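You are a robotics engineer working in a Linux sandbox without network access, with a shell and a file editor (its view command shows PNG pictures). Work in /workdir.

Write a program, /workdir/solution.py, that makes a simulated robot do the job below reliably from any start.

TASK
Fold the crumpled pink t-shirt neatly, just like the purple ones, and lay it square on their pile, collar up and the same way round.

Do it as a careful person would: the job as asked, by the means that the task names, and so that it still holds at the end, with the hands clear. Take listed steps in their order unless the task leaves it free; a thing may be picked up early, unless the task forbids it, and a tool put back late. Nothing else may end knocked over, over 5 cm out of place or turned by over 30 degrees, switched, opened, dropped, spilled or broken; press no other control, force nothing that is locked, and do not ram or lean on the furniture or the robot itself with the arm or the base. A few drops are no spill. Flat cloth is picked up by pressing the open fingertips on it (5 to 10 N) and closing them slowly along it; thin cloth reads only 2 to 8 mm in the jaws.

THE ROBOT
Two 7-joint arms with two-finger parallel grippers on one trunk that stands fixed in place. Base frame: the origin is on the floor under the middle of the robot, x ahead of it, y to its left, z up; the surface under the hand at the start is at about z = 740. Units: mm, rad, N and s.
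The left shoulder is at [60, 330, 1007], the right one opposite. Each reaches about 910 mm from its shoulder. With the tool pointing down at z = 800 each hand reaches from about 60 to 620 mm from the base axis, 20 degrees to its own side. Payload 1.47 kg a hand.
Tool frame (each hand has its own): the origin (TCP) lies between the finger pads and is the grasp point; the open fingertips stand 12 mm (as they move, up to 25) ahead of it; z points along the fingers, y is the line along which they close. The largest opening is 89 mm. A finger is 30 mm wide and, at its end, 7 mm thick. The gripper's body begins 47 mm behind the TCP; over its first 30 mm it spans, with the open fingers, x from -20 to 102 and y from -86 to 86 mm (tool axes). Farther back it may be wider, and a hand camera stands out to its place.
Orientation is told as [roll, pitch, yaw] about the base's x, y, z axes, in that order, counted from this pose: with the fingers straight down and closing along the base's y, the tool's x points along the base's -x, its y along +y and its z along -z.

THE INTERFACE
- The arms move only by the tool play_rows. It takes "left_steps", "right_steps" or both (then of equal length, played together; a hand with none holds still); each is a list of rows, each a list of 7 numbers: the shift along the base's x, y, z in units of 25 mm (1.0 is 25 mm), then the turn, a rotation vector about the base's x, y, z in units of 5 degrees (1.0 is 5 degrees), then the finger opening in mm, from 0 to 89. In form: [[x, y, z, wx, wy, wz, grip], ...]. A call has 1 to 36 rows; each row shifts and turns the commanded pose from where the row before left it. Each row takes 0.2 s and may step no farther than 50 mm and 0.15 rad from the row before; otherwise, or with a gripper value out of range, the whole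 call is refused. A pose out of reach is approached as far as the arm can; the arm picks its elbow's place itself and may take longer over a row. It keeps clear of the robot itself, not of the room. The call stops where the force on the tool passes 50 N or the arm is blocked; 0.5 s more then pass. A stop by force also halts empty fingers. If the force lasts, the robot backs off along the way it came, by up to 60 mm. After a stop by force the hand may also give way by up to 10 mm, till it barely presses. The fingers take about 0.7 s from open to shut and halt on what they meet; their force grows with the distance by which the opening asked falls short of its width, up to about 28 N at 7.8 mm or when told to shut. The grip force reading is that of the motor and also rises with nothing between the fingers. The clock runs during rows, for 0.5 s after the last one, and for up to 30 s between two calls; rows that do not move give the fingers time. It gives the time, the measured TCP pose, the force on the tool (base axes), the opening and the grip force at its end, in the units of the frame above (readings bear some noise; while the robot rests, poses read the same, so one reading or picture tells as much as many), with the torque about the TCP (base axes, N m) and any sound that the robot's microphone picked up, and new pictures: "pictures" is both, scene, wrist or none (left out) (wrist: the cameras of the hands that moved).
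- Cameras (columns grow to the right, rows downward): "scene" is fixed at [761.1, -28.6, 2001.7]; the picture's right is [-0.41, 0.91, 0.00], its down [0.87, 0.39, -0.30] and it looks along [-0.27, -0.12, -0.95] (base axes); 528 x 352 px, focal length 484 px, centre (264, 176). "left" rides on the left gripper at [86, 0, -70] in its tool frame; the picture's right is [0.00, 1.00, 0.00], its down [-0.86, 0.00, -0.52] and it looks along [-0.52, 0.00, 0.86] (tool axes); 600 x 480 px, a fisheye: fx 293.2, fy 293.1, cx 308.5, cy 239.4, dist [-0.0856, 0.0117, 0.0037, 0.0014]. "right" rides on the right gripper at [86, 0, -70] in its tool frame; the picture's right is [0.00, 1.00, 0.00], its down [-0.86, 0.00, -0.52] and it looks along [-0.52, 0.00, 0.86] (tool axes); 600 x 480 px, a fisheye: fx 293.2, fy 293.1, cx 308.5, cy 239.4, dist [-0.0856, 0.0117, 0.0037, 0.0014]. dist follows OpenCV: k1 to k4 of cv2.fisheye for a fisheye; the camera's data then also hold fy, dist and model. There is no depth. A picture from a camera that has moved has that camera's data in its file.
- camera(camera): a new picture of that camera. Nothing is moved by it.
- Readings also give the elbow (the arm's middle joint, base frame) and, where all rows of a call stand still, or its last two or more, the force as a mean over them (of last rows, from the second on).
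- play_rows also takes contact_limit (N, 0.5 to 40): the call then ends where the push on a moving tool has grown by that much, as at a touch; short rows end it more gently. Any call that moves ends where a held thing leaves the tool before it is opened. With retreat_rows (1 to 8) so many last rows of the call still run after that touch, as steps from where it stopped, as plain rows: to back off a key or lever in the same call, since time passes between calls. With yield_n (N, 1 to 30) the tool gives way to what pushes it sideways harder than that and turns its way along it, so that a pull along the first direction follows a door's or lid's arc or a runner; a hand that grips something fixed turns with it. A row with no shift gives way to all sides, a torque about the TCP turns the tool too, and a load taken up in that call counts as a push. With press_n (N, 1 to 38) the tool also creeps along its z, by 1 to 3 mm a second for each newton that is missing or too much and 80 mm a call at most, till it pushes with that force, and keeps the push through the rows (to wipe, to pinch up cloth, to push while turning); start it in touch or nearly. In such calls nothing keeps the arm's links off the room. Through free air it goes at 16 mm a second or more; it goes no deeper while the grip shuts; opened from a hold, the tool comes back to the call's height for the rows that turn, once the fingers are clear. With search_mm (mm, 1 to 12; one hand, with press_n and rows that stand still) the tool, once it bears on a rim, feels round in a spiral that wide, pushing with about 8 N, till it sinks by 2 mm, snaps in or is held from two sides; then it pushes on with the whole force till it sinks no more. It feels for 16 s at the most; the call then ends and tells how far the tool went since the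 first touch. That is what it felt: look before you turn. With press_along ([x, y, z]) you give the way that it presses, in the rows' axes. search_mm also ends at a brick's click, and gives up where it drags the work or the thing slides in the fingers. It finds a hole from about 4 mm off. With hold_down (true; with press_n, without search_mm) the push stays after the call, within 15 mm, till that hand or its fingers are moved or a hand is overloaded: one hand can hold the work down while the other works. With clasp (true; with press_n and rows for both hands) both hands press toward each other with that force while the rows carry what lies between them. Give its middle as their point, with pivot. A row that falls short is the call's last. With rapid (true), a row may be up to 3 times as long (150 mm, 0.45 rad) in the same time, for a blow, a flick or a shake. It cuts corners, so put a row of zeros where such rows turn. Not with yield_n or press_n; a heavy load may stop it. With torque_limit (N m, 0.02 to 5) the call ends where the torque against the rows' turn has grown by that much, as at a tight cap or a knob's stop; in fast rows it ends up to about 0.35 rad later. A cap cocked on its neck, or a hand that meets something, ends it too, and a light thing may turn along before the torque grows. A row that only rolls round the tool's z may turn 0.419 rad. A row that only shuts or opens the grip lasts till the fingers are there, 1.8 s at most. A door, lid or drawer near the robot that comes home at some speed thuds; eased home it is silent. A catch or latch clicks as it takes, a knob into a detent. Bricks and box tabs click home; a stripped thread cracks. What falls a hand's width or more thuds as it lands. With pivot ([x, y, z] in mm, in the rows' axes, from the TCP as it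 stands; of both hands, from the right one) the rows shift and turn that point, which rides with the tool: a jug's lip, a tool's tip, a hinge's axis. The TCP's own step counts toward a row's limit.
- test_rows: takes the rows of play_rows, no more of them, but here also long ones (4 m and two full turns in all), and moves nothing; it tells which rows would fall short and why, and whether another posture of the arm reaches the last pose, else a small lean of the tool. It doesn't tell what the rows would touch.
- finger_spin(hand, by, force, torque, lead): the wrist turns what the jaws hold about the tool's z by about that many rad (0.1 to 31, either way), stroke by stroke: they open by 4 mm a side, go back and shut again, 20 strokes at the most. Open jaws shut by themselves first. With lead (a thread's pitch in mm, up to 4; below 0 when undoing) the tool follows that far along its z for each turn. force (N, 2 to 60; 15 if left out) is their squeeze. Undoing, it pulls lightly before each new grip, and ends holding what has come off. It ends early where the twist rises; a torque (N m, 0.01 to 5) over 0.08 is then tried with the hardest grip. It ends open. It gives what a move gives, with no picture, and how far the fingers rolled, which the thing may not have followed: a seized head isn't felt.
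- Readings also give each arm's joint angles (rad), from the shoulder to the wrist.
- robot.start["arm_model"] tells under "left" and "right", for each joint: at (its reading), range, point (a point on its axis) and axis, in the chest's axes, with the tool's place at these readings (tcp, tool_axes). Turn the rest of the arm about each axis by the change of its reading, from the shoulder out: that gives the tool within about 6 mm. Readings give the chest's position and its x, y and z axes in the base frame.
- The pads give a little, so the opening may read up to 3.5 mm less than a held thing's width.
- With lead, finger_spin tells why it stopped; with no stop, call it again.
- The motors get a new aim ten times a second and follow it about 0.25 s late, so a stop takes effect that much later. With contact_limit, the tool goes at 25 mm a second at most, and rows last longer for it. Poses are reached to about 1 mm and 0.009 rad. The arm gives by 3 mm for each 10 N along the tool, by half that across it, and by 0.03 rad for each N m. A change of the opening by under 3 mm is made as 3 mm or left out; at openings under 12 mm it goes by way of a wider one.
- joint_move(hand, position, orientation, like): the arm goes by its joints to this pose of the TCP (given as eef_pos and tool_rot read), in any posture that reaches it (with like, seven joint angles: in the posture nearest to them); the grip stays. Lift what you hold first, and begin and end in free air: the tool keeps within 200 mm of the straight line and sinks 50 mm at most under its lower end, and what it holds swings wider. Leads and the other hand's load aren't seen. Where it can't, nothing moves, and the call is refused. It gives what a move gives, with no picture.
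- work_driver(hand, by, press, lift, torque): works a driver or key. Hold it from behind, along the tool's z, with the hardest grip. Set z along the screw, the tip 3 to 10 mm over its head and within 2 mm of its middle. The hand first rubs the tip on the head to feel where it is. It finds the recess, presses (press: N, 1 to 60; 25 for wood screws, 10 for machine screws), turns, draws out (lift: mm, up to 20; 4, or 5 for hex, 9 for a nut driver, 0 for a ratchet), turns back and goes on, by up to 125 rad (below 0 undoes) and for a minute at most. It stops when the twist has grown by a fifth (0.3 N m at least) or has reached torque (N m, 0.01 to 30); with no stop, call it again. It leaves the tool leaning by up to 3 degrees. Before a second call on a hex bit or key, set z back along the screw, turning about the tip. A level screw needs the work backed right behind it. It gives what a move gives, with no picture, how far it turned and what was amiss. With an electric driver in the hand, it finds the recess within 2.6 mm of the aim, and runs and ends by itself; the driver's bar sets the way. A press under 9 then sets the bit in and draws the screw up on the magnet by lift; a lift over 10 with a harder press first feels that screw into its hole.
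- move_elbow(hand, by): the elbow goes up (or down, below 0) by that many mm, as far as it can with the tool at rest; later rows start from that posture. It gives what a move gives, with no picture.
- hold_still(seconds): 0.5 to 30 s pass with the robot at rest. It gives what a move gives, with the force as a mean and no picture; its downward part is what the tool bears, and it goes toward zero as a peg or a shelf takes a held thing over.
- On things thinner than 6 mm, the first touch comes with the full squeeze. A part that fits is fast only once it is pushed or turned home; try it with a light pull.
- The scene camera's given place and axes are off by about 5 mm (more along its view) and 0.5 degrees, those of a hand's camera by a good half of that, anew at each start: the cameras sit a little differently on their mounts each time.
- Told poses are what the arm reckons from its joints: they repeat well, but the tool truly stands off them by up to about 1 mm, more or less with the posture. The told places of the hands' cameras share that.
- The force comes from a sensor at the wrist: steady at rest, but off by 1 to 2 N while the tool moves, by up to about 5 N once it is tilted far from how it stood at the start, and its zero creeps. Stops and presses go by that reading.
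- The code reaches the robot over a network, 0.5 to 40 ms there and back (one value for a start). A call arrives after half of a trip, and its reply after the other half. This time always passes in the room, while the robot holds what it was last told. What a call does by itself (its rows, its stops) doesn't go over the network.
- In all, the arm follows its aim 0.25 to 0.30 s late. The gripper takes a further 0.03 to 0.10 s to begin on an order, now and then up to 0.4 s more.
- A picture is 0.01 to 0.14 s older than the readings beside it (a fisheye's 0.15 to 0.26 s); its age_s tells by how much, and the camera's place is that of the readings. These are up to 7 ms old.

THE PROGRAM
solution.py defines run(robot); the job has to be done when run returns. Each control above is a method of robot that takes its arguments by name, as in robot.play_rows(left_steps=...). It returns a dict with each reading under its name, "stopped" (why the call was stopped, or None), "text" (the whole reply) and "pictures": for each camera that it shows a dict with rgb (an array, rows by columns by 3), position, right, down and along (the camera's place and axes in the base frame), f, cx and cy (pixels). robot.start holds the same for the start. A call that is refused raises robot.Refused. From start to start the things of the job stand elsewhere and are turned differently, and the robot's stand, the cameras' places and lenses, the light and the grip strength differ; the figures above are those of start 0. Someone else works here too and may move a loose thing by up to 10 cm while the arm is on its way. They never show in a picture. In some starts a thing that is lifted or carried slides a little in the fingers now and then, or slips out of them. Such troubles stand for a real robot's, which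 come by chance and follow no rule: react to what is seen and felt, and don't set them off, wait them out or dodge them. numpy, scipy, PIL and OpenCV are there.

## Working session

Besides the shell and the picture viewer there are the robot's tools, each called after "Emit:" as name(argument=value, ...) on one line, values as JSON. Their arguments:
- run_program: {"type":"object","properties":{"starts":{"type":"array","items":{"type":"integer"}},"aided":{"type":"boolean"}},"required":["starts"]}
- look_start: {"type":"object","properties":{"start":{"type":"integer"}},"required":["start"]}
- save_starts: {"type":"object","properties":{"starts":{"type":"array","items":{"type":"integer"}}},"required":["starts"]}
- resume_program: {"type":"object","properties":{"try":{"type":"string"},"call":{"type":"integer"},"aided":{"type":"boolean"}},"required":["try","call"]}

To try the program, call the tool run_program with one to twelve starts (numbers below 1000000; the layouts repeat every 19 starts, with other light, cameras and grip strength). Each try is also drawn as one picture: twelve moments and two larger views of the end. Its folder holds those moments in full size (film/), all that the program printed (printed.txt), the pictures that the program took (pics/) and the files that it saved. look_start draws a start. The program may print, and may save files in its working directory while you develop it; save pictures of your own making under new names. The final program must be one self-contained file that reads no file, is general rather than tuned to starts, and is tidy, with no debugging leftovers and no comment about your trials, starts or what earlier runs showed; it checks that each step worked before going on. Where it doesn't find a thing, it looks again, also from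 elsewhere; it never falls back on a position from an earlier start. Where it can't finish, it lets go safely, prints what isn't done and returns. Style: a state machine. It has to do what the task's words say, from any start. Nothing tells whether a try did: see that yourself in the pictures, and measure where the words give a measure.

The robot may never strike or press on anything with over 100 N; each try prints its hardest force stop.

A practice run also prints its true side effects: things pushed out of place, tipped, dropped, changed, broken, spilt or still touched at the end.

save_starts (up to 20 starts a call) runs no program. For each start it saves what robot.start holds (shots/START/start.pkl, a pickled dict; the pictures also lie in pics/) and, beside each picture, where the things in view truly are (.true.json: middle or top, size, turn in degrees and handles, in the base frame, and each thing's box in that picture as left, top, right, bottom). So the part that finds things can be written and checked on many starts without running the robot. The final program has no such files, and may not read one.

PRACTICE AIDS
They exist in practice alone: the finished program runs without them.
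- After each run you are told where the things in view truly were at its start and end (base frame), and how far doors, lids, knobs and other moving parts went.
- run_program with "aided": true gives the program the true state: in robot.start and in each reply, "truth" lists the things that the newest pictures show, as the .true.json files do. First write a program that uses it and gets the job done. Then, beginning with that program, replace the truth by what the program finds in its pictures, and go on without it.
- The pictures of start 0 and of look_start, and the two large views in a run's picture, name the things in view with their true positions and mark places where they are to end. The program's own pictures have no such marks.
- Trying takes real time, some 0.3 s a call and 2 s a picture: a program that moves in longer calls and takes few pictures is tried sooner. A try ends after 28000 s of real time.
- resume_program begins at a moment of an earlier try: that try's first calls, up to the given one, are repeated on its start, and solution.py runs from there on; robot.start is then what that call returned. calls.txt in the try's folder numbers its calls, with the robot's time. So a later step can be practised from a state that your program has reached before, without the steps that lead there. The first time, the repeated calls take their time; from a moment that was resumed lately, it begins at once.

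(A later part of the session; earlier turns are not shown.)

```bash
cd /workdir; ls; wc -l src/*.py dev/*.py tools/*.py; cat build.sh; cat dev/wrap.py
```

```text
build.sh
dev
pics
runs
shots
solution.py
src
start0
tools
view
   50 src/a_head.py
  145 src/b_vision.py
  108 src/c_model.py
  212 src/d_arms.py
  214 src/e_job.py
  244 dev/base.py
   14 dev/e1.py
   26 dev/e10.py
   18 dev/e11.py
   22 dev/e12.py
   19 dev/e13.py
   13 dev/e14.py
   25 dev/e15.py
   25 dev/e16.py
   13 dev/e17.py
   30 dev/e2.py
   10 dev/e3.py
   34 dev/e4.py
   12 dev/e5.py
   29 dev/e6.py
   14 dev/e7.py
   29 dev/e8.py
   24 dev/e9.py
   61 dev/wrap.py
   12 tools/close.py
   16 tools/fitik.py
   43 tools/geo.py
   33 tools/kin.py
   11 tools/last.py
   25 tools/looks.py
   59 tools/mock.py
   14 tools/montage.py
    7 tools/tv.py
 1611 total
#!/bin/bash
# build.sh            -> clean solution.py
# build.sh dev [file] -> with the logging wrapper (and extra settings)
cd /workdir
cat src/*.py > solution.py
if [ "$1" = dev ]; then cat dev/wrap.py >> solution.py; [ -n "$2" ] && cat "$2" >> solution.py; fi
python -c "import ast;ast.parse(open('solution.py').read())"


# ================= development wrapper
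import time as _time, traceback as _tb, builtins as _bi
_LOG=[]
def print(*a,**k):
    _LOG.append(' '.join(map(str,a)));open('log.txt','w').write('\n'.join(_LOG)+'\n')
class _Stop(BaseException): pass
class _Spy:
    def __init__(s,robot):
        s.r=robot;s.start=robot.start;s.Refused=robot.Refused;s.n=0;s.t=robot.start['t'];s.real=_time.time();s.t0=s.real;s.job=None
    def __getattr__(s,name):
        f=getattr(s.r,name)
        def call(**kw):
            r=f(**kw)
            if name=='test_rows': print('  test',r['text'][:200]);return r
            s.n+=1
            hs=[h for h in HANDS if h+'_steps' in kw or kw.get('hand')==h]
            n=len(kw.get(hs[0]+'_steps',[])) if hs else 0
            def st(h):
                R=Rotation.from_euler('xyz',r[h+'_tool_rot']);f=R.apply(-UP);l=np.degrees(np.arccos(np.clip(-f[2],-1,1)))*unit(f[:2])
                y=bearing((orientation([0,0,0,0,*l]).inv()*R).apply([1,0,0]))%360
                return f"{h[0].upper()}{np.round([*r[h+'_eef_pos'],y,*l]).astype(int).tolist()} F{r[h+'_contact_force']} w{r[h+'_grip_width']} e{np.round(r[h+'_elbow']).astype(int).tolist()} q{np.round(r[h+'_joint angles'],1).tolist()}".replace(', ',',')
            print(f"#{s.n} t={r['t']:.1f} n={n} dt={r['t']-s.t:.1f} real={_time.time()-s.real:.0f}",'PIC' if r.get('pictures') else '',*map(st,hs));s.t=r['t'];s.real=_time.time()
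            if r['stopped']: print('    STOPPED',r['stopped'])
            for l in r['text'].split('\n'):
                if l and not any(l.startswith(k) for k in('t:','left_','right_','chest','left joints','right joints','pictures','truth','hardest','stops so','stopped in')): print('    !',l[:250])
            if r.get('pictures'):
                for t in r.get('truth') or []:
                    if 'pink' in t['name']: print('    T',np.array(t['own_corners']).astype(int).tolist(),'neck',t['neck'],'open',t['lies_open'],'top',t['top_z'],'corners',np.array(t.get('corners',[])).astype(int).tolist())
                P=[(t['centre'],t['yaw']) for t in r.get('truth') or [] if 'purple' in t['name']]
                if P: print('    P',P)
            return r
        return call
def _trace(name):
    f=getattr(Job,name)
    def g(self,*a,**k):
        print('==',name,*[np.round(x,1) if not isinstance(x,(str,dict,list)) else '' for x in a if not callable(x)])
        if name in STOP_AT or (name not in('survey','hang_and_lay','stretch') and self.arms.reading['t']-self.arms.robot.start['t']>T_MAX): raise _Stop()
        return f(self,*a,**k)
    g.__name__=name
    setattr(Job,name,g)
_fit=fit_shape
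def fit_shape(p):
    r=_fit(p);print('   fit',*[np.round([s.x,s.y,s.angle%360,s.crease_angle%360,s.crease_offset,s.misfit,s.worst],1).tolist() for s in r],'area',p.area);return r
_border=View.border
def _b(self,point,outward,band,z):
    r=_border(self,point,outward,band,z);print('   border',np.round(point),'out',round(bearing(outward)),'along',round((r-point)@outward,1),'shift',np.round(r-point,1));return r
View.border=_b
STOP_AT=();T_MAX=1e9;FIRST=None
def run(robot):
    for n in TRACED:
        if hasattr(Job,n): _trace(n)
    spy=_Spy(robot);job=Job(spy)
    try:
        first=FIRST(job) if FIRST else None
        job.run(first)
    except _Stop: print('dev stop')
    except Exception: print(_tb.format_exc())
    print('END t',spy.t,'real',round(_time.time()-spy.t0),'edge',job.edge,'collar',job.collar_x,'cy',job.centre_y)
TRACED='get_ready hang_up stretch survey spread hang_and_lay let_go fold_sides'.split()
```

```bash
cd /workdir; cat src/a_head.py src/b_vision.py src/c_model.py
```

```text
"""Fold the crumpled pink t-shirt and lay it on the pile of purple ones.

The shirt is hung up by its lowest corner until two far corners are known, spread by
the shoulders, and folded face down: both sides in, then the hem up to the collar.
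The pile stands beyond the left arm's reach, so it is drawn near, the package is turned
over onto it with both hands, and the pile is pushed back to where it stood.

Lengths are in mm and angles in degrees, in the robot's base frame.
"""
import re
from dataclasses import dataclass

import cv2
import numpy as np
from scipy.ndimage import map_coordinates
from scipy.optimize import least_squares
from scipy.spatial.transform import Rotation

HANDS = ("left", "right")
SIDE = {"left": 1, "right": -1}
TABLE = 740.0
PILE_TOP = TABLE + 62
UP = np.array([0.0, 0.0, 1.0])


class Trouble(Exception):
    """A step did not work out."""


def unit(vector):
    vector = np.asarray(vector, float)
    return vector / (np.linalg.norm(vector) + 1e-12)


def heading(angle):
    return np.array([np.cos(np.radians(angle)), np.sin(np.radians(angle))])


def bearing(vector):
    return float(np.degrees(np.arctan2(vector[1], vector[0])))


def wrap(angle):
    return (angle + 180) % 360 - 180


def at(point, z):
    return np.array([point[0], point[1], z], float)


# ---------------------------------------------------------------- seeing

CELL = 2.0
FAR, LEFT = 1200.0, 700.0
GRID_Y, GRID_X = np.meshgrid(np.arange(LEFT, -LEFT, -CELL), np.arange(FAR, 100, -CELL))
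FINGER_ROW = 288  # a hand camera sees its own fingers from this row down


def project(camera, points):
    """Pixels at which a hand camera (a fisheye) sees points of the base frame."""
    offset = points - np.asarray(camera["position"], float)
    x, y, z = (offset @ np.asarray(camera[axis]) for axis in ("right", "down", "along"))
    radius = np.hypot(x, y) + 1e-9
    angle = np.arctan2(radius, z)
    bent = angle * (1 + sum(k * angle ** (2 * i + 2) for i, k in enumerate(camera["dist"])))
    return (camera["cx"] + camera["f"] * bent * x / radius,
            camera["cy"] + camera["fy"] * bent * y / radius)


def tones(rgb):
    """A picture's redness, blueness and brightness."""
    image = cv2.GaussianBlur(rgb.astype(np.float32), (0, 0), 0.8) + 2
    return np.log(image[..., 0] / image[..., 1]), np.log(image[..., 2] / image[..., 1]), image.mean(2)


def table_tones(rgb):
    """The tones of the table top in a picture that shows much of it."""
    red, blue, light = tones(rgb)
    table = ((light > np.percentile(light, 55)) & (rgb.max(2) < 250)
             & (abs(red) < 0.2) & (blue > -0.3) & (blue < 0.1))
    return [np.median(tone[table]) for tone in (red, blue, light)]


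def colour_classes(rgb, table):
    """Label a picture's pixels by their colour relative to the table top's."""
    red, blue, light = tones(rgb)
    red, blue, light = red - table[0], blue - table[1], light / table[2]
    seen = light > 0.1
    seen[FINGER_ROW:] = False
    return {"seen": seen,
            "pink": seen & (red > 0.19) & (blue > 0.03) & (blue < 0.9 * red),
            "purple": seen & (blue > 0.22) & (red > 0.03) & (blue > 1.3 * red),
            "yellow": seen & (red > 0.1) & (blue < -0.12),
            "table": seen & (abs(red) < 0.12) & (abs(blue) < 0.12) & (light > 0.4)}


def cells(points):
    """Grid rows and columns of points on the table."""
    points = np.asarray(points, float)
    return (FAR - points[..., 0]) / CELL, (LEFT - points[..., 1]) / CELL


def signed_distance(mask):
    """Distance to a mask's border, below zero inside it."""
    inside = cv2.distanceTransform(mask.astype(np.uint8), cv2.DIST_L2, cv2.DIST_MASK_PRECISE)
    outside = cv2.distanceTransform((~mask).astype(np.uint8), cv2.DIST_L2, cv2.DIST_MASK_PRECISE)
    return CELL * np.where(mask, 0.5 - inside, outside - 0.5)


class Patch:
    """The silhouette of one thing, seen from above."""

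    def __init__(self, contour):
        self.mask = cv2.drawContours(np.zeros(GRID_X.shape, np.uint8), [contour], -1, 1, -1) > 0
        self.points = np.c_[GRID_X[self.mask], GRID_Y[self.mask]]
        self.outline = np.array([FAR, LEFT]) - CELL * contour[:, 0, ::-1]
        self.centre = self.points.mean(0)
        self.area = len(self.points) * CELL ** 2
        self.field = signed_distance(self.mask)

    def distance(self, points):
        return map_coordinates(self.field, cells(np.atleast_2d(points)), order=1, mode="nearest")

    def rim(self, start, direction):
        """Where the way from an inner point along a direction leaves the silhouette."""
        way = start + np.arange(400.0)[:, None] * direction
        outside = self.distance(way) > 0
        if outside[0]:
            raise Trouble("the cloth is not where it should be")
        return way[np.argmax(outside)]

    def nearest(self, point):
        return self.outline[np.argmin(np.linalg.norm(self.outline - point, axis=1))]

    def farthest(self, point):
        return self.outline[np.argmax(np.linalg.norm(self.outline - point, axis=1))]

    def around(self, point):
        return self.points[np.linalg.norm(self.points - point, axis=1) < 40]

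    def outward(self, point):
        """The way out of the silhouette at a point of its outline."""
        return unit(point - self.around(point).mean(0))


class View:
    """The pictures of one look, mapped onto level planes."""

    def __init__(self, cameras, tables):
        self.cameras = [(camera, colour_classes(camera["rgb"], table))
                        for camera, table in zip(cameras, tables)]

    def share(self, colour, z):
        """For each grid cell, the share of the cameras that see this colour there."""
        plane = np.dstack([GRID_X, GRID_Y, np.full_like(GRID_X, z)])
        votes = voters = 0
        for camera, classes in self.cameras:
            u, v = (pixels.astype(np.float32) for pixels in project(camera, plane))
            votes += cv2.remap(classes[colour].astype(np.float32), u, v, cv2.INTER_LINEAR)
            voters += cv2.remap(classes["seen"].astype(np.float32), u, v, cv2.INTER_LINEAR)
        return cv2.GaussianBlur(votes / np.maximum(voters, 1), (0, 0), 1.2)

    def patch(self, colour, z):
        """The largest silhouette of a colour, or None."""
        mask = (self.share(colour, z) > 0.5).astype(np.uint8)
        contours = cv2.findContours(mask, cv2.RETR_EXTERNAL, cv2.CHAIN_APPROX_NONE)[0]
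        largest = max(contours, key=cv2.contourArea, default=None)
        if largest is None or cv2.contourArea(largest) * CELL ** 2 < 5000:
            return None
        return Patch(largest)

    def border(self, point, outward, band, z):
        """The outermost cloth within a narrow band through a point of the shirt's rim."""
        pink = self.share("pink", z) > 0.5
        offsets = np.c_[GRID_X[pink], GRID_Y[pink]] - point
        along, aside = offsets @ outward, offsets @ heading(bearing(outward) + 90)
        near = (abs(along) < 45) & (abs(aside) < band)
        if near.sum() < 10 or along[near].max() > 40:
            raise Trouble("the shirt's rim is not where it was")
        return point + offsets[near & (along > along[near].max() - 3)].mean(0) + 2 * outward

    def flower(self, patch, z):
        """The yellow middle of the print within a silhouette, or None."""
        yellow = self.share("yellow", z) * (patch.field < -10)
        if (yellow > 0.3).sum() * CELL ** 2 < 60:
            return None
        return np.array([(GRID_X * yellow).sum(), (GRID_Y * yellow).sum()]) / yellow.sum()

    def table_edge(self):
        """The x of the table's near edge."""
        band = (GRID_Y[0] > -50) & (GRID_Y[0] < 300)
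        on_table = self.share("table", TABLE)[:, band].mean(1) > 0.5
        return float(GRID_X[on_table, 0].min(initial=FAR))


# ---------------------------------------------------------------- the shirt's shape

# The flat shirt in its own axes: u from the hem to the collar, v across.
HEM = np.array([0.0, 155.0])
ARMPIT = np.array([248.0, 157.0])
SLEEVE = np.array([313.0, 244.0])
SHOULDER = np.array([385.0, 138.0])
NECK = np.array([427.0, 51.0])
FLOWER = np.array([270.0, 0.0])
MIDDLE = np.array([215.0, 0.0])
MIRROR = np.array([1.0, -1.0])
HALF = np.array([HEM, ARMPIT, (237, 186), SLEEVE, SHOULDER, NECK, (418, 25)])
PATTERN = np.vstack([HALF, HALF[::-1] * MIRROR])
PATTERN_OFFSET = np.array([400.0, 0.0])


def pattern_patch():
    rows, columns = cells(PATTERN + PATTERN_OFFSET)
    corners = np.round(np.c_[columns, rows]).astype(np.int32)
    mask = cv2.fillPoly(np.zeros(GRID_X.shape, np.uint8), [corners], 1)
    return Patch(cv2.findContours(mask, cv2.RETR_EXTERNAL, cv2.CHAIN_APPROX_NONE)[0][0])


FLAT = pattern_patch()
FLAT_OUTLINE = FLAT.outline[::8] - PATTERN_OFFSET


def turned(points, angle):
    cos, sin = heading(angle)
    return points @ np.array([[cos, sin], [-sin, cos]])


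def spaced(outline, count):
    return outline[np.linspace(0, len(outline), count, endpoint=False).astype(int)]


@dataclass
class Shape:
    """The shirt lying flat but for one straight crease."""
    x: float
    y: float
    angle: float          # the way from the hem to the collar
    crease_angle: float   # the crease's normal, in the shirt's axes
    crease_offset: float  # its distance from the shirt's middle; what lies beyond is folded back
    misfit: float = np.inf  # mean and largest distance from the silhouette that was seen
    worst: float = np.inf

    def beyond(self, own):
        return (own - MIDDLE) @ heading(self.crease_angle) - self.crease_offset

    def across(self, own):
        """The mirror image of points in the crease."""
        return own - 2 * self.beyond(own)[..., None] * heading(self.crease_angle)

    def place(self, own):
        """Where points of the shirt lie on the table."""
        own = np.asarray(own, float)
        own = np.where((self.beyond(own) > 0)[..., None], self.across(own), own)
        return turned(own - MIDDLE, self.angle) + (self.x, self.y)

    def distance(self, points):
        """Signed distance of points on the table from the shape's silhouette."""
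        own = turned(points - (self.x, self.y), -self.angle) + MIDDLE
        layers = FLAT.distance(np.vstack([own, self.across(own)]) + PATTERN_OFFSET)
        return np.maximum(self.beyond(own), layers.reshape(2, -1).min(0))

    def errors(self, patch, outline):
        overhang = np.maximum(patch.distance(self.place(FLAT_OUTLINE)), 0)
        return np.r_[self.distance(outline), overhang]

    def alone(self, own):
        """Whether the other side of the crease stays clear of this point of the shirt."""
        return FLAT.distance(self.across(own) + PATTERN_OFFSET)[0] > 18

    def way(self, own, direction):
        """The bearing on the table of a direction at a point of the shirt."""
        return bearing(self.place(own + direction) - self.place(own))


def refined(start, patch, outline):
    result = least_squares(lambda values: Shape(*values).errors(patch, outline), start,
                           loss="cauchy", f_scale=6, max_nfev=25)
    errors = abs(result.fun)
    return Shape(*result.x, misfit=np.minimum(errors, 30).mean(), worst=errors.max())


def fit_shape(patch):
    """The Shape that best explains a silhouette, and the best one without a crease."""
    outline = spaced(patch.outline, 110)
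    inner = FLAT.points[::37] - PATTERN_OFFSET

    def best(creases, tries):
        guesses = []
        for crease in creases:
            shape = Shape(0, 0, 0, *crease)
            covered = FLAT.distance(shape.across(inner) + PATTERN_OFFSET) < 0
            centre = shape.place(inner[~(covered & (shape.beyond(inner) > 0))]).mean(0)
            for angle in range(0, 360, 12):
                start = (*(patch.centre - turned(centre, angle)), angle, *crease)
                guesses.append((np.mean(abs(Shape(*start).distance(outline[::3]))), start))
        shapes = [refined(start, patch, outline) for _, start in sorted(guesses)[:tries]]
        return min(shapes, key=lambda shape: shape.misfit)

    flat = best([(0, 400)], 4)
    creased = best([(angle, offset) for angle in range(0, 360, 15) for offset in range(10, 200, 30)], 30)
    return (creased if creased.misfit < flat.misfit - 1.5 else flat), flat
```

```bash
cd /workdir; cat src/d_arms.py src/e_job.py
```

```text
# ---------------------------------------------------------------- moving

# A hand's pose is its place, its yaw about the vertical (the fingers close along yaw + 90,
# the camera sits toward yaw + 180) and its lean: a level vector that points the way the
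# fingertips do and is as long as the angle by which they do so.
FINGERS_DOWN = np.diag([-1.0, 1.0, -1.0])
SHOULDER_AT = {"left": np.array([60.0, 330.0]), "right": np.array([60.0, -330.0])}
REACH_HEIGHTS = (765, 900, 1030, 1200, 1300)
REACH_LEANS = (0, 15, 30, 45, 60)
REACH = np.array([[695, 755, 805, 835, 845],
                  [685, 745, 805, 845, 865],
                  [635, 715, 775, 835, 865],
                  [525, 615, 695, 765, 825],
                  [405, 505, 615, 695, 765]], float)


def azimuth(hand, point):
    return bearing(point[:2] - SHOULDER_AT[hand])


def reach_lean(hand, place):
    """The least lean with which a hand gets to a place."""
    way = place[:2] - SHOULDER_AT[hand]
    reaches = [np.interp(place[2], REACH_HEIGHTS, column) for column in REACH.T]
    return np.interp(np.linalg.norm(way), reaches, REACH_LEANS) * unit(way)


def wrist_yaw(hand, closing, uses):
    """The yaw for closing along a line that leaves the wrist most room; uses are (point, turn)."""
    def strain(yaw):
        return max(abs(yaw + turn - azimuth(hand, point) - 180) for point, turn in uses)
    return min((closing - 90 + 180 * k for k in range(-3, 6)), key=strain)


def step(place=None, yaw=None, lean=None, grip=None, rows=1):
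    """A waypoint that takes at least so many rows; what is left out stays as it is."""
    parts = zip((place, yaw, lean, grip), (3, 1, 2, 1))
    return np.hstack([np.full(size, np.nan) if part is None else part for part, size in parts]
                     + [rows]).astype(float)


def orientation(pose):
    lean = Rotation.from_rotvec([pose[5], -pose[4], 0], degrees=True)
    return lean * Rotation.from_euler("z", pose[3], degrees=True)


def level_lean(hand, point, yaw):
    """A lean that reaches a point of the table and keeps both fingertips level if it can."""
    lean = reach_lean(hand, at(point, TABLE + 25))
    along = unit(lean) @ heading(yaw)
    return heading(yaw) * np.linalg.norm(lean) / along if abs(along) > 0.5 else lean


@dataclass
class Pinch:
    """Where and how a hand takes the shirt's rim off the table."""
    point: np.ndarray    # on the rim
    outward: np.ndarray
    yaw: float
    lean: np.ndarray
    inset: float = 5     # of the fingers' middle from the rim
    band: float = 6      # how far to the side the pinch may move to take the outermost cloth


class Arms:
    """Plays waypoints on the two arms."""

    def __init__(self, robot):
        self.robot = robot
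        self.reading = robot.start
        self.table_tones = {}
        self.grip = {hand: self.width(hand) if self.width(hand) > 15 else 0.0 for hand in HANDS}
        self.yaw = {hand: azimuth(hand, self.place(hand)) + 180
                    + SIDE[hand] * np.degrees(self.reading[hand + "_joint angles"][6])
                    for hand in HANDS}

    def place(self, hand):
        return np.array(self.reading[hand + "_eef_pos"], float)

    def width(self, hand):
        return self.reading[hand + "_grip_width"]

    def holds(self, hand):
        return self.grip[hand] == 0 and self.width(hand) > 1.0

    def pose(self, hand):
        turn = Rotation.from_euler("xyz", self.reading[hand + "_tool_rot"])
        fingers = turn.apply(-UP)
        lean = np.degrees(np.arccos(np.clip(-fingers[2], -1, 1))) * unit(fingers[:2])
        upright = orientation([0, 0, 0, 0, *lean]).inv() * turn
        yaw = self.yaw[hand] + wrap(bearing(upright.apply([1, 0, 0])) - self.yaw[hand])
        return np.array([*self.place(hand), yaw, *lean, self.grip[hand]])

    def shifted(self, hand, by, **rest):
        return step(self.place(hand) + by, **rest)

    def plan(self, paths, pace):
        """Each hand's pose, row by row, with the hands passing their waypoints together."""
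        poses = {hand: [self.pose(hand)] for hand in paths}
        for index in range(max(map(len, paths.values()))):
            changes, count = {}, 1
            for hand, path in paths.items():
                goal = path[index] if index < len(path) else step()
                changes[hand] = change = np.nan_to_num(goal[:7] - poses[hand][-1])
                turn = np.hypot(change[3], np.linalg.norm(change[4:6]))
                count = max(count, goal[7], np.linalg.norm(change[:3]) / pace, turn / 8)
            count = int(np.ceil(count))
            for hand, change in changes.items():
                start = poses[hand][-1]
                poses[hand] += [start + change * (k + 1) / count for k in range(count)]
        return poses

    @staticmethod
    def rows(poses):
        return [[*((b[:3] - a[:3]) / 25).tolist(),
                 *((orientation(b) * orientation(a).inv()).as_rotvec(degrees=True) / 5).tolist(),
                 float(np.clip(b[6], 0, 89))] for a, b in zip(poses, poses[1:])]

    def move(self, paths, pace=48, rest=0, pictures="none", **options):
        """Move along waypoints; a row goes at most `pace` far, and `rest` still rows follow."""
        poses = {hand: way + way[-1:] * rest for hand, way in self.plan(paths, pace).items()}
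        done, total = 0, max(map(len, poses.values())) - 1
        while done < total:
            end = min(done + 36, total)
            steps = {hand + "_steps": self.rows(way[done:end + 1]) for hand, way in poses.items()}
            self.reading = self.robot.play_rows(
                **steps, pictures=pictures if end == total else "none", **options)
            stopped = self.reading["stopped"]
            row = re.search(r"row (\d+)", stopped or "")
            done = done + int(row.group(1)) if row else end
            for hand, way in poses.items():
                self.yaw[hand], self.grip[hand] = way[done][3], way[done][6]
            if stopped and ("held thing" not in stopped or self.dropped(paths)):
                raise Trouble(stopped)
            if stopped:
                left = {hand: [np.r_[pose, 1] for pose in way[done:]] for hand, way in poses.items()}
                return self.move(left, pace, 0, pictures, **options)
        short = max(np.linalg.norm(way[-1][:3] - self.place(hand)) for hand, way in poses.items())
        if short > 25 and "press_n" not in options:
            raise Trouble("a hand did not get to its place")

    def dropped(self, hands):
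        return any(self.grip[hand] == 0 and not self.holds(hand) for hand in hands)

    def carry(self, paths, **options):
        """Move with cloth in the hands, and see that it is still there."""
        self.move(paths, **options)
        if self.dropped(paths):
            raise Trouble("the cloth slipped from the fingers")

    def straighten(self, hand, place):
        """Go to a place in the posture that has the elbow on top, clear of wall and trunk."""
        twist = -SIDE[hand] * np.radians(azimuth(hand, place))
        self.reading = self.robot.joint_move(
            hand=hand, position=place.tolist(), orientation=[0.0, 0.0, float(np.pi)],
            like=[0.1, 0.0, 0.15, 1.9, 0.0, 1.2, float(twist)])
        self.yaw[hand] = 180.0

    def pinch(self, pinches, opening=26, force=6, height=32):
        """Find the rim from close above, press the open fingertips on it and close them."""
        def over(pinch, point, by):
            lean = np.radians(np.linalg.norm(pinch.lean))
            z = TABLE + height + 24 * (np.cos(lean) - 1) + 15 * np.sin(lean)
            back = orientation([0, 0, 0, 0, *pinch.lean]).apply(UP)
            return step(at(point, z) + by * back, pinch.yaw, pinch.lean, opening)

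        self.move({hand: [over(pinch, pinch.point, 125)] for hand, pinch in pinches.items()},
                  rest=1, pictures="wrist")
        paths = {}
        for hand, pinch in pinches.items():
            rim = self.seen([hand]).border(pinch.point, pinch.outward, pinch.band, TABLE + 6)
            paths[hand] = [over(pinch, rim - pinch.inset * pinch.outward, by) for by in (45, 0)]
        self.move(paths)
        self.move({hand: [step(rows=3), step(grip=0)] for hand in pinches},
                  press_n=force, press_along=[0, 0, -1])
        if self.dropped(pinches):
            raise Trouble("the pinch caught no cloth")

    def release(self, hands, opening=24):
        self.move({hand: [self.shifted(hand, 4 * UP, grip=opening, rows=2),
                          self.shifted(hand, 7 * UP),
                          self.shifted(hand, 117 * UP, rows=3)] for hand in hands})

    def span(self):
        """From the right hand to the left one."""
        return self.place("left") - self.place("right")

    def tighten(self, tension=0.8):
        """Part the hands until the cloth between them is taut."""
        for _ in range(16):
            along = unit(self.span())
            pull = np.subtract(self.reading["right_contact_force"], self.reading["left_contact_force"])
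            if pull @ along / 2 > tension:
                return
            by = 6 if pull @ along / 2 > 0.35 else 10
            self.carry({hand: [self.shifted(hand, by * SIDE[hand] * along)] for hand in HANDS}, rest=2)

    def seen(self, hands):
        """The view that these hands' cameras had at the end of the last move."""
        cameras = [self.reading["pictures"][hand] for hand in hands]
        for hand, camera in zip(hands, cameras):
            if hand not in self.table_tones:
                self.table_tones[hand] = table_tones(camera["rgb"])
        return View(cameras, [self.table_tones[hand] for hand in hands])

    def view(self, places, lean=12):
        """Look down from these places."""
        self.move({hand: [step(place, 180, (lean, 0), 89)] for hand, place in places.items()},
                  rest=1, pictures="wrist")
        return self.seen(places)


# ---------------------------------------------------------------- the job

@dataclass
class Hold:
    """A pair of places on the shirt's rim by which two hands can spread it."""
    point: np.ndarray    # the one at +v; the other is its mirror image
    outward: np.ndarray
    by_hem: bool = False


HOLDS = (Hold(np.array([367.0, 165.0]), unit([0.85, 0.53])),
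         Hold(np.array([394.0, 120.0]), unit([0.9, 0.43])),
         Hold(HEM, unit([-1, 1]), by_hem=True))


class Job:
    """The state machine: each state does one step and returns the next state."""

    def __init__(self, robot):
        self.arms = Arms(robot)
        self.collar_x = 330.0   # where the collar lies while the shirt is folded
        self.centre_y = 0.0
        self.edge = 315.0
        self.pile = None
        self.view = None
        self.shirt = None
        self.shape = None
        self.released = []      # where the hands last left the shirt

    def run(self, state=None):
        state = state or self.get_ready
        for _ in range(60):
            try:
                state = state()
            except Trouble as trouble:
                print("Trouble:", trouble)
                state = self.let_go
            if state is None:
                return

    # ------------------------------------------------------------ looking

    def look(self, lean=12, ahead=165):
        """Look down at the work place with both hands, and find the shirt."""
        self.view = self.arms.view({hand: (self.collar_x + ahead, self.centre_y + 140 * side, 1220)
                                    for hand, side in SIDE.items()}, lean)
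        self.shirt = self.view.patch("pink", TABLE + 5)
        return self.shirt

    def get_ready(self):
        arms = self.arms
        arms.move({"left": [step((480, 200, 1150), 180, (0, 0))]})
        arms.straighten("right", np.array([520.0, -150.0, 1100.0]))
        self.look(ahead=110)
        self.edge = self.view.table_edge()
        self.look(lean=35, ahead=260)
        self.pile = self.view.patch("purple", PILE_TOP - 10)
        pile_near = self.pile.points[:, 0].min()
        self.collar_x = max(self.edge + 15, min(330, pile_near - 470))
        self.centre_y = max(0, min(self.pile.centre[1], -190) + 240)
        return self.hang_up

    # ------------------------------------------------------------ unfolding

    def survey(self):
        """Look at the shirt and choose how to get it flatter."""
        self.shape, flat = fit_shape(self.look())
        face_up = self.view.flower(self.shirt, TABLE + 5) is not None
        in_place = (abs(wrap(flat.angle - 180)) < 10
                    and np.hypot(flat.x - self.collar_x - 220, flat.y - self.centre_y) < 45)
        if in_place and not face_up and flat.misfit < 3 and flat.worst < 20:
            self.shape = flat
            return self.fold_sides
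        return self.spread if self.shape.misfit < 5.5 and self.free_hold() else self.hang_up

    def hang_up(self):
        """Hang the shirt up by its sharpest corner and lay it down lengthwise, still holding on."""
        arms = self.arms
        x, y = self.shirt.centre
        arms.move({"left": [step((430, 500, 1150), 180, (0, 0))]})
        shirt = arms.view({"right": (np.clip(x - 90, 420, 640), np.clip(y, -310, 150), 1180)},
                          20).patch("pink", TABLE + 15)

        def bluntness(point):
            far = np.linalg.norm(point - SHOULDER_AT["right"]) > 800
            tried = any(np.linalg.norm(point - place) < 90 for place in self.released)
            return len(shirt.around(point)) + 1000 * far + 300 * tried

        self.pinch_tip("right", shirt, min(shirt.outline[::2], key=bluntness))
        top = np.array([self.edge + 200, 240, 1245])
        end = np.array([self.edge + 200, -290, TABLE + 35])
        yaw = wrist_yaw("right", 90, [(top, 0), (end, 0)])
        lift = at(arms.place("right"), 1050)
        arms.carry({"right": [step(lift, lean=reach_lean("right", lift)),
                              step(top, yaw, reach_lean("right", top))]}, rest=3)
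        way = [top + (end - top) * (1, aside, down) for aside, down in ((0.3, 0.36), (0.6, 0.7), (0.9, 1), (1, 1))]
        arms.carry({"right": [step(place, lean=reach_lean("right", place)) for place in way]})
        return self.stretch

    def pinch_tip(self, hand, shirt, tip):
        outward = shirt.outward(tip)
        yaw = wrist_yaw(hand, bearing(outward), [(tip, 0)])
        self.arms.pinch({hand: Pinch(tip, outward, yaw, level_lean(hand, tip, yaw), inset=7, band=20)})

    def stretch(self):
        """Take the corner that hung lowest too, and lay the shirt down taut between the two."""
        arms = self.arms
        shirt = arms.view({"left": (self.edge + 170, 150, 1150)}).patch("pink", TABLE + 10)
        self.pinch_tip("left", shirt, shirt.farthest(arms.place("right")[:2]))
        turns = {hand: 180 - arms.pose(hand)[3] for hand in HANDS}
        self.hang_and_lay(np.array([self.collar_x + 360, 0]), 180, 90, 335, turns)
        return self.survey

    def free_hold(self):
        """The first hold whose two places show on the outline, with no other cloth on them."""
        def free(own):
            at_crease = abs(self.shape.beyond(own)) < 25
            shows = abs(self.shirt.distance(self.shape.place(own))[0]) < (28 if at_crease else 16)
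            return shows and (at_crease or self.shape.alone(own))

        for hold in HOLDS:
            apart = np.linalg.norm(self.shape.place(hold.point) - self.shape.place(hold.point * MIRROR))
            if free(hold.point) and free(hold.point * MIRROR) and apart > 190:
                return hold
        return None

    def left_hand_side(self):
        """The side (sign of v) that the left hand must hold to lay the shirt face down, or None."""
        shape, flower = self.shape, self.view.flower(self.shirt, TABLE + 5)
        if flower is None and not shape.alone(FLOWER):
            return None
        return 1 if (flower is not None) == (shape.beyond(FLOWER) < 0) else -1

    def spread(self):
        """Lift the shirt by both shoulders, or else by the hem, and lay it out collar near."""
        shape, hold = self.shape, self.free_hold()
        span = shape.place(hold.point) - shape.place(hold.point * MIRROR)
        side = self.left_hand_side() or (1 if span[1] > 0 else -1)
        crossed = abs(wrap(bearing(side * span) - 90)) > 105
        side = -side if crossed else side
        line, twist = 90, 0 if hold.by_hem else 35
        if hold.by_hem:
            end, trail = np.array([self.collar_x + 440, self.centre_y]), 180
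        elif crossed:  # a quarter turn now; the hands change shoulders for the next one
            line = -5
            end, trail = np.array([self.edge + 270, max(-40, self.pile.points[:, 1].max() + 90)]), 85
        else:
            end, trail = np.array([self.collar_x + 437 - hold.point[0], self.centre_y]), 0
        pinches, turns = {}, {}
        for hand in HANDS:
            mirror = np.array([1, side * SIDE[hand]])
            own, along_rim = hold.point * mirror, turned(hold.outward, 90) * mirror
            point = self.shirt.nearest(shape.place(own))
            outward = self.shirt.outward(point)
            laid = line + 90 + bearing(turned(hold.outward, 90) * (1, -SIDE[hand]))
            turns[hand] = wrap(laid - shape.way(own, along_rim))
            goal = end + SIDE[hand] * hold.point[1] * heading(line)
            uses = [(point, 0), (goal, turns[hand]),
                    (goal + 350 * heading(trail), turns[hand] - SIDE[hand] * twist)]
            yaw = wrist_yaw(hand, bearing(outward), uses)
            pinches[hand] = Pinch(point, outward, yaw, level_lean(hand, point, yaw),
                                  inset=7 if hold.by_hem else 5)
        self.arms.pinch(pinches)
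        drop = NECK[0] if hold.by_hem else hold.point[0]
        self.hang_and_lay(end, trail, line, drop, turns, twist)
        return self.survey

    def hang_and_lay(self, end, trail, line, drop, turns, twist=0):
        """Lift the shirt by both hands, pull it taut and lay it down flat.

        The hands end astride `end`, the left one toward `line`, each turned by its entry in
        `turns`; the `drop` of cloth that hung from them then lies toward `trail`. On the way
        down they are twisted outward, so that the sleeves land on top of the body.
        """
        arms = self.arms
        start = (arms.place("left") + arms.place("right"))[:2] / 2
        swing = wrap(line - bearing(arms.span()))
        yaws = {hand: arms.pose(hand)[3] for hand in HANDS}

        def paths(stations):
            """Waypoints from (middle, height, share of the turns, share of the twist)."""
            half = np.linalg.norm(arms.span()) / 2
            ways = {hand: [] for hand in HANDS}
            for middle, z, turning, twisting in stations:
                for hand, side in SIDE.items():
                    place = at(middle + side * half * heading(line - swing * (1 - turning)), z)
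                    yaw = yaws[hand] + turning * turns[hand] - side * twist * twisting
                    ways[hand].append(step(place, yaw, reach_lean(hand, place)))
            return ways

        top, high, low = end + (drop - 15) * heading(trail), TABLE + drop + 30, TABLE + 32
        rest = np.array([np.clip(top[0], 450, 560), (top[1] + end[1]) / 2])
        arms.carry(paths([(start, TABLE + 70, 0, 0)]
                         + [(start + (rest - start) * share, TABLE + 70 + (drop - 40) * share, share, share)
                            for share in (0.25, 0.5, 0.75, 1)]), rest=2)
        arms.tighten()
        arms.carry(paths([(top, high, 1, 1)]), pace=40, rest=2)
        descent = ((0.02, 0.1, 1), (0.3, 0.37, 1), (0.6, 0.67, 1), (0.9, 0.95, 0), (1, 1, 0))
        arms.carry(paths([(top + (end - top) * far, high + (low - high) * down, 1, twisting)
                          for far, down, twisting in descent]), pace=40)
        self.released = [arms.place(hand)[:2] for hand in HANDS]
        arms.release(HANDS)

    def let_go(self):
        self.arms.release(HANDS, opening=50)
        self.released = []
        return self.survey

    def fold_sides(self):
        return None


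def run(robot):
    Job(robot).run()
```

Emit:
run_program(starts=[0,1,2,3,4,5,6,7,8,9,10,16], aided=true)

```text
start 0: the program ran to its end; ended at 150 s after 74 calls; force stops 0; side effects: none; picture: runs/021_start0/film.png
truly, at the start (base frame, mm): pink t-shirt middle [659.0, -185.0, 772.0], its own corners (two of the hem, then the upper outer ends) [[641.0, -232.0, 741.0], [646.0, -167.0, 741.0], [645.0, -100.0, 741.0], [695.0, -251.0, 741.0]], the middle of its top edge [658.0, -142.0, 779.0], 19% lying open
truly, at the end (base frame, mm): pink t-shirt middle [559.0, 78.0, 761.0], its own corners (two of the hem, then the upper outer ends) [[589.0, 220.0, 742.0], [592.0, -65.0, 742.0], [537.0, -101.0, 759.0], [598.0, 287.0, 756.0]], the middle of its top edge [553.0, 92.0, 792.0], 27% lying open

start 1: the program ran to its end; ended at 171 s after 69 calls; force stops 0; side effects: none; picture: runs/021_start1/film.png
truly, at the start (base frame, mm): pink t-shirt middle [657.0, -220.0, 772.0], its own corners (two of the hem, then the upper outer ends) [[644.0, -269.0, 741.0], [642.0, -203.0, 741.0], [635.0, -136.0, 741.0], [699.0, -283.0, 741.0]], the middle of its top edge [651.0, -177.0, 779.0], 18% lying open
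truly, at the end (base frame, mm): pink t-shirt middle [499.0, 56.0, 745.0], its own corners (two of the hem, then the upper outer ends) [[707.0, 223.0, 742.0], [700.0, -75.0, 744.0], [425.0, -152.0, 741.0], [426.0, 273.0, 763.0]], the middle of its top edge [309.0, 51.0, 742.0], 90% lying open

start 2: the program ran to its end; ended at 154 s after 61 calls; force stops 0; side effects: none; picture: runs/021_start2/film.png
truly, at the start (base frame, mm): pink t-shirt middle [669.0, -165.0, 773.0], its own corners (two of the hem, then the upper outer ends) [[655.0, -212.0, 741.0], [655.0, -147.0, 741.0], [647.0, -80.0, 741.0], [711.0, -227.0, 741.0]], the middle of its top edge [664.0, -121.0, 779.0], 19% lying open
truly, at the end (base frame, mm): pink t-shirt middle [535.0, 48.0, 745.0], its own corners (two of the hem, then the upper outer ends) [[746.0, -107.0, 742.0], [758.0, 189.0, 752.0], [484.0, 167.0, 764.0], [471.0, -73.0, 741.0]], the middle of its top edge [345.0, 53.0, 742.0], 87% lying open

start 3: the program ran to its end; ended at 152 s after 60 calls; force stops 0; side effects: none; picture: runs/021_start3/film.png
truly, at the start (base frame, mm): pink t-shirt middle [554.0, -276.0, 772.0], its own corners (two of the hem, then the upper outer ends) [[520.0, -313.0, 741.0], [548.0, -254.0, 741.0], [572.0, -191.0, 741.0], [563.0, -351.0, 741.0]], the middle of its top edge [568.0, -235.0, 779.0], 18% lying open; folded purple t-shirt middle [841.0, -193.0, 792.0], turned -90.0 degrees; folded purple t-shirt middle [847.0, -199.0, 771.0], turned -89.0 degrees; folded purple t-shirt middle [850.0, -195.0, 750.0], turned -91.0 degrees
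truly, at the end (base frame, mm): pink t-shirt middle [462.0, 45.0, 745.0], its own corners (two of the hem, then the upper outer ends) [[647.0, -119.0, 742.0], [654.0, 171.0, 742.0], [361.0, 288.0, 742.0], [410.0, -103.0, 756.0]], the middle of its top edge [274.0, 44.0, 742.0], 88% lying open

start 4: the program ran to its end; ended at 154 s after 62 calls; force stops 0; side effects: bling tee is still touched; picture: runs/021_start4/film.png
truly, at the start (base frame, mm): pink t-shirt middle [613.0, -184.0, 772.0], its own corners (two of the hem, then the upper outer ends) [[609.0, -234.0, 741.0], [596.0, -170.0, 741.0], [576.0, -105.0, 741.0], [666.0, -237.0, 741.0]], the middle of its top edge [600.0, -143.0, 779.0], 18% lying open
truly, at the end (base frame, mm): pink t-shirt middle [580.0, 16.0, 745.0], its own corners (two of the hem, then the upper outer ends) [[667.0, -247.0, 743.0], [480.0, -22.0, 760.0], [648.0, 274.0, 750.0], [395.0, -90.0, 749.0]], the middle of its top edge [487.0, 143.0, 742.0], 62% lying open

start 5: the program ran to its end; ended at 171 s after 64 calls; force stops 0; side effects: none; picture: runs/021_start5/film.png
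truly, at the start (base frame, mm): pink t-shirt middle [601.0, -268.0, 772.0], its own corners (two of the hem, then the upper outer ends) [[592.0, -317.0, 741.0], [585.0, -252.0, 741.0], [573.0, -186.0, 741.0], [648.0, -327.0, 741.0]], the middle of its top edge [592.0, -226.0, 779.0], 19% lying open
truly, at the end (base frame, mm): pink t-shirt middle [469.0, 55.0, 743.0], its own corners (two of the hem, then the upper outer ends) [[692.0, 221.0, 747.0], [695.0, -87.0, 752.0], [365.0, -187.0, 745.0], [358.0, 293.0, 743.0]], the middle of its top edge [272.0, 50.0, 742.0], 98% lying open

start 6: the program ran to its end; ended at 151 s after 56 calls; force stops 0; side effects: bling tee is still touched; picture: runs/021_start6/film.png
truly, at the start (base frame, mm): pink t-shirt middle [611.0, -100.0, 772.0], its own corners (two of the hem, then the upper outer ends) [[588.0, -144.0, 741.0], [600.0, -80.0, 741.0], [606.0, -13.0, 741.0], [639.0, -169.0, 741.0]], the middle of its top edge [614.0, -56.0, 779.0], 18% lying open
truly, at the end (base frame, mm): pink t-shirt middle [562.0, -34.0, 745.0], its own corners (two of the hem, then the upper outer ends) [[538.0, 6.0, 761.0], [654.0, 223.0, 745.0], [347.0, 87.0, 750.0], [612.0, -269.0, 743.0]], the middle of its top edge [431.0, -158.0, 742.0], 76% lying open; folded purple t-shirt middle [897.0, -150.0, 771.0], turned -89.0 degrees; folded purple t-shirt middle [891.0, -144.0, 792.0], turned -90.0 degrees; folded purple t-shirt middle [900.0, -146.0, 750.0], turned -91.0 degrees

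start 7: the program ran to its end; ended at 166 s after 64 calls; force stops 0; side effects: none; picture: runs/021_start7/film.png
truly, at the start (base frame, mm): pink t-shirt middle [630.0, -103.0, 772.0], its own corners (two of the hem, then the upper outer ends) [[628.0, -153.0, 741.0], [612.0, -89.0, 741.0], [589.0, -26.0, 741.0], [685.0, -154.0, 741.0]], the middle of its top edge [615.0, -62.0, 779.0], 18% lying open
truly, at the end (base frame, mm): pink t-shirt middle [518.0, 53.0, 744.0], its own corners (two of the hem, then the upper outer ends) [[722.0, 216.0, 750.0], [744.0, -92.0, 750.0], [434.0, -176.0, 744.0], [431.0, 275.0, 754.0]], the middle of its top edge [322.0, 49.0, 742.0], 94% lying open

start 8: the program ran to its end; ended at 165 s after 63 calls; force stops 0; side effects: none; picture: runs/021_start8/film.png
truly, at the start (base frame, mm): pink t-shirt middle [608.0, -111.0, 772.0], its own corners (two of the hem, then the upper outer ends) [[611.0, -161.0, 741.0], [589.0, -100.0, 741.0], [560.0, -39.0, 741.0], [668.0, -157.0, 741.0]], the middle of its top edge [589.0, -72.0, 779.0], 19% lying open
truly, at the end (base frame, mm): pink t-shirt middle [513.0, 46.0, 744.0], its own corners (two of the hem, then the upper outer ends) [[720.0, 194.0, 742.0], [736.0, -113.0, 752.0], [439.0, -133.0, 762.0], [411.0, 292.0, 744.0]], the middle of its top edge [318.0, 51.0, 742.0], 95% lying open

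start 9: the program ran to its end; ended at 173 s after 62 calls; force stops 0; side effects: none; picture: runs/021_start9/film.png
truly, at the start (base frame, mm): pink t-shirt middle [639.0, -161.0, 772.0], its own corners (two of the hem, then the upper outer ends) [[625.0, -209.0, 741.0], [625.0, -144.0, 741.0], [618.0, -77.0, 741.0], [681.0, -224.0, 741.0]], the middle of its top edge [634.0, -118.0, 779.0], 18% lying open
truly, at the end (base frame, mm): pink t-shirt middle [541.0, 43.0, 745.0], its own corners (two of the hem, then the upper outer ends) [[755.0, 200.0, 756.0], [739.0, -103.0, 741.0], [456.0, -110.0, 741.0], [451.0, 235.0, 748.0]], the middle of its top edge [348.0, 36.0, 742.0], 92% lying open

start 10: the program ran to its end; ended at 153 s after 60 calls; force stops 0; side effects: none; picture: runs/021_start10/film.png
truly, at the start (base frame, mm): pink t-shirt middle [646.0, -165.0, 772.0], its own corners (two of the hem, then the upper outer ends) [[630.0, -212.0, 741.0], [633.0, -147.0, 741.0], [630.0, -79.0, 741.0], [684.0, -230.0, 741.0]], the middle of its top edge [643.0, -121.0, 779.0], 18% lying open
truly, at the end (base frame, mm): pink t-shirt middle [606.0, -32.0, 745.0], its own corners (two of the hem, then the upper outer ends) [[413.0, 85.0, 742.0], [474.0, -190.0, 745.0], [622.0, -255.0, 749.0], [682.0, 226.0, 741.0]], the middle of its top edge [579.0, -2.0, 746.0], 66% lying open

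start 16: the program ran to its end; ended at 150 s after 78 calls; force stops 0; side effects: none; picture: runs/021_start16/film.png
truly, at the start (base frame, mm): pink t-shirt middle [574.0, -363.0, 772.0], its own corners (two of the hem, then the upper outer ends) [[552.0, -407.0, 741.0], [563.0, -343.0, 741.0], [568.0, -276.0, 741.0], [604.0, -432.0, 741.0]], the middle of its top edge [577.0, -319.0, 779.0], 19% lying open
truly, at the end (base frame, mm): pink t-shirt middle [708.0, 28.0, 763.0], its own corners (two of the hem, then the upper outer ends) [[663.0, 167.0, 743.0], [693.0, -105.0, 742.0], [759.0, -166.0, 761.0], [706.0, 187.0, 741.0]], the middle of its top edge [746.0, 36.0, 802.0], 29% lying open
```

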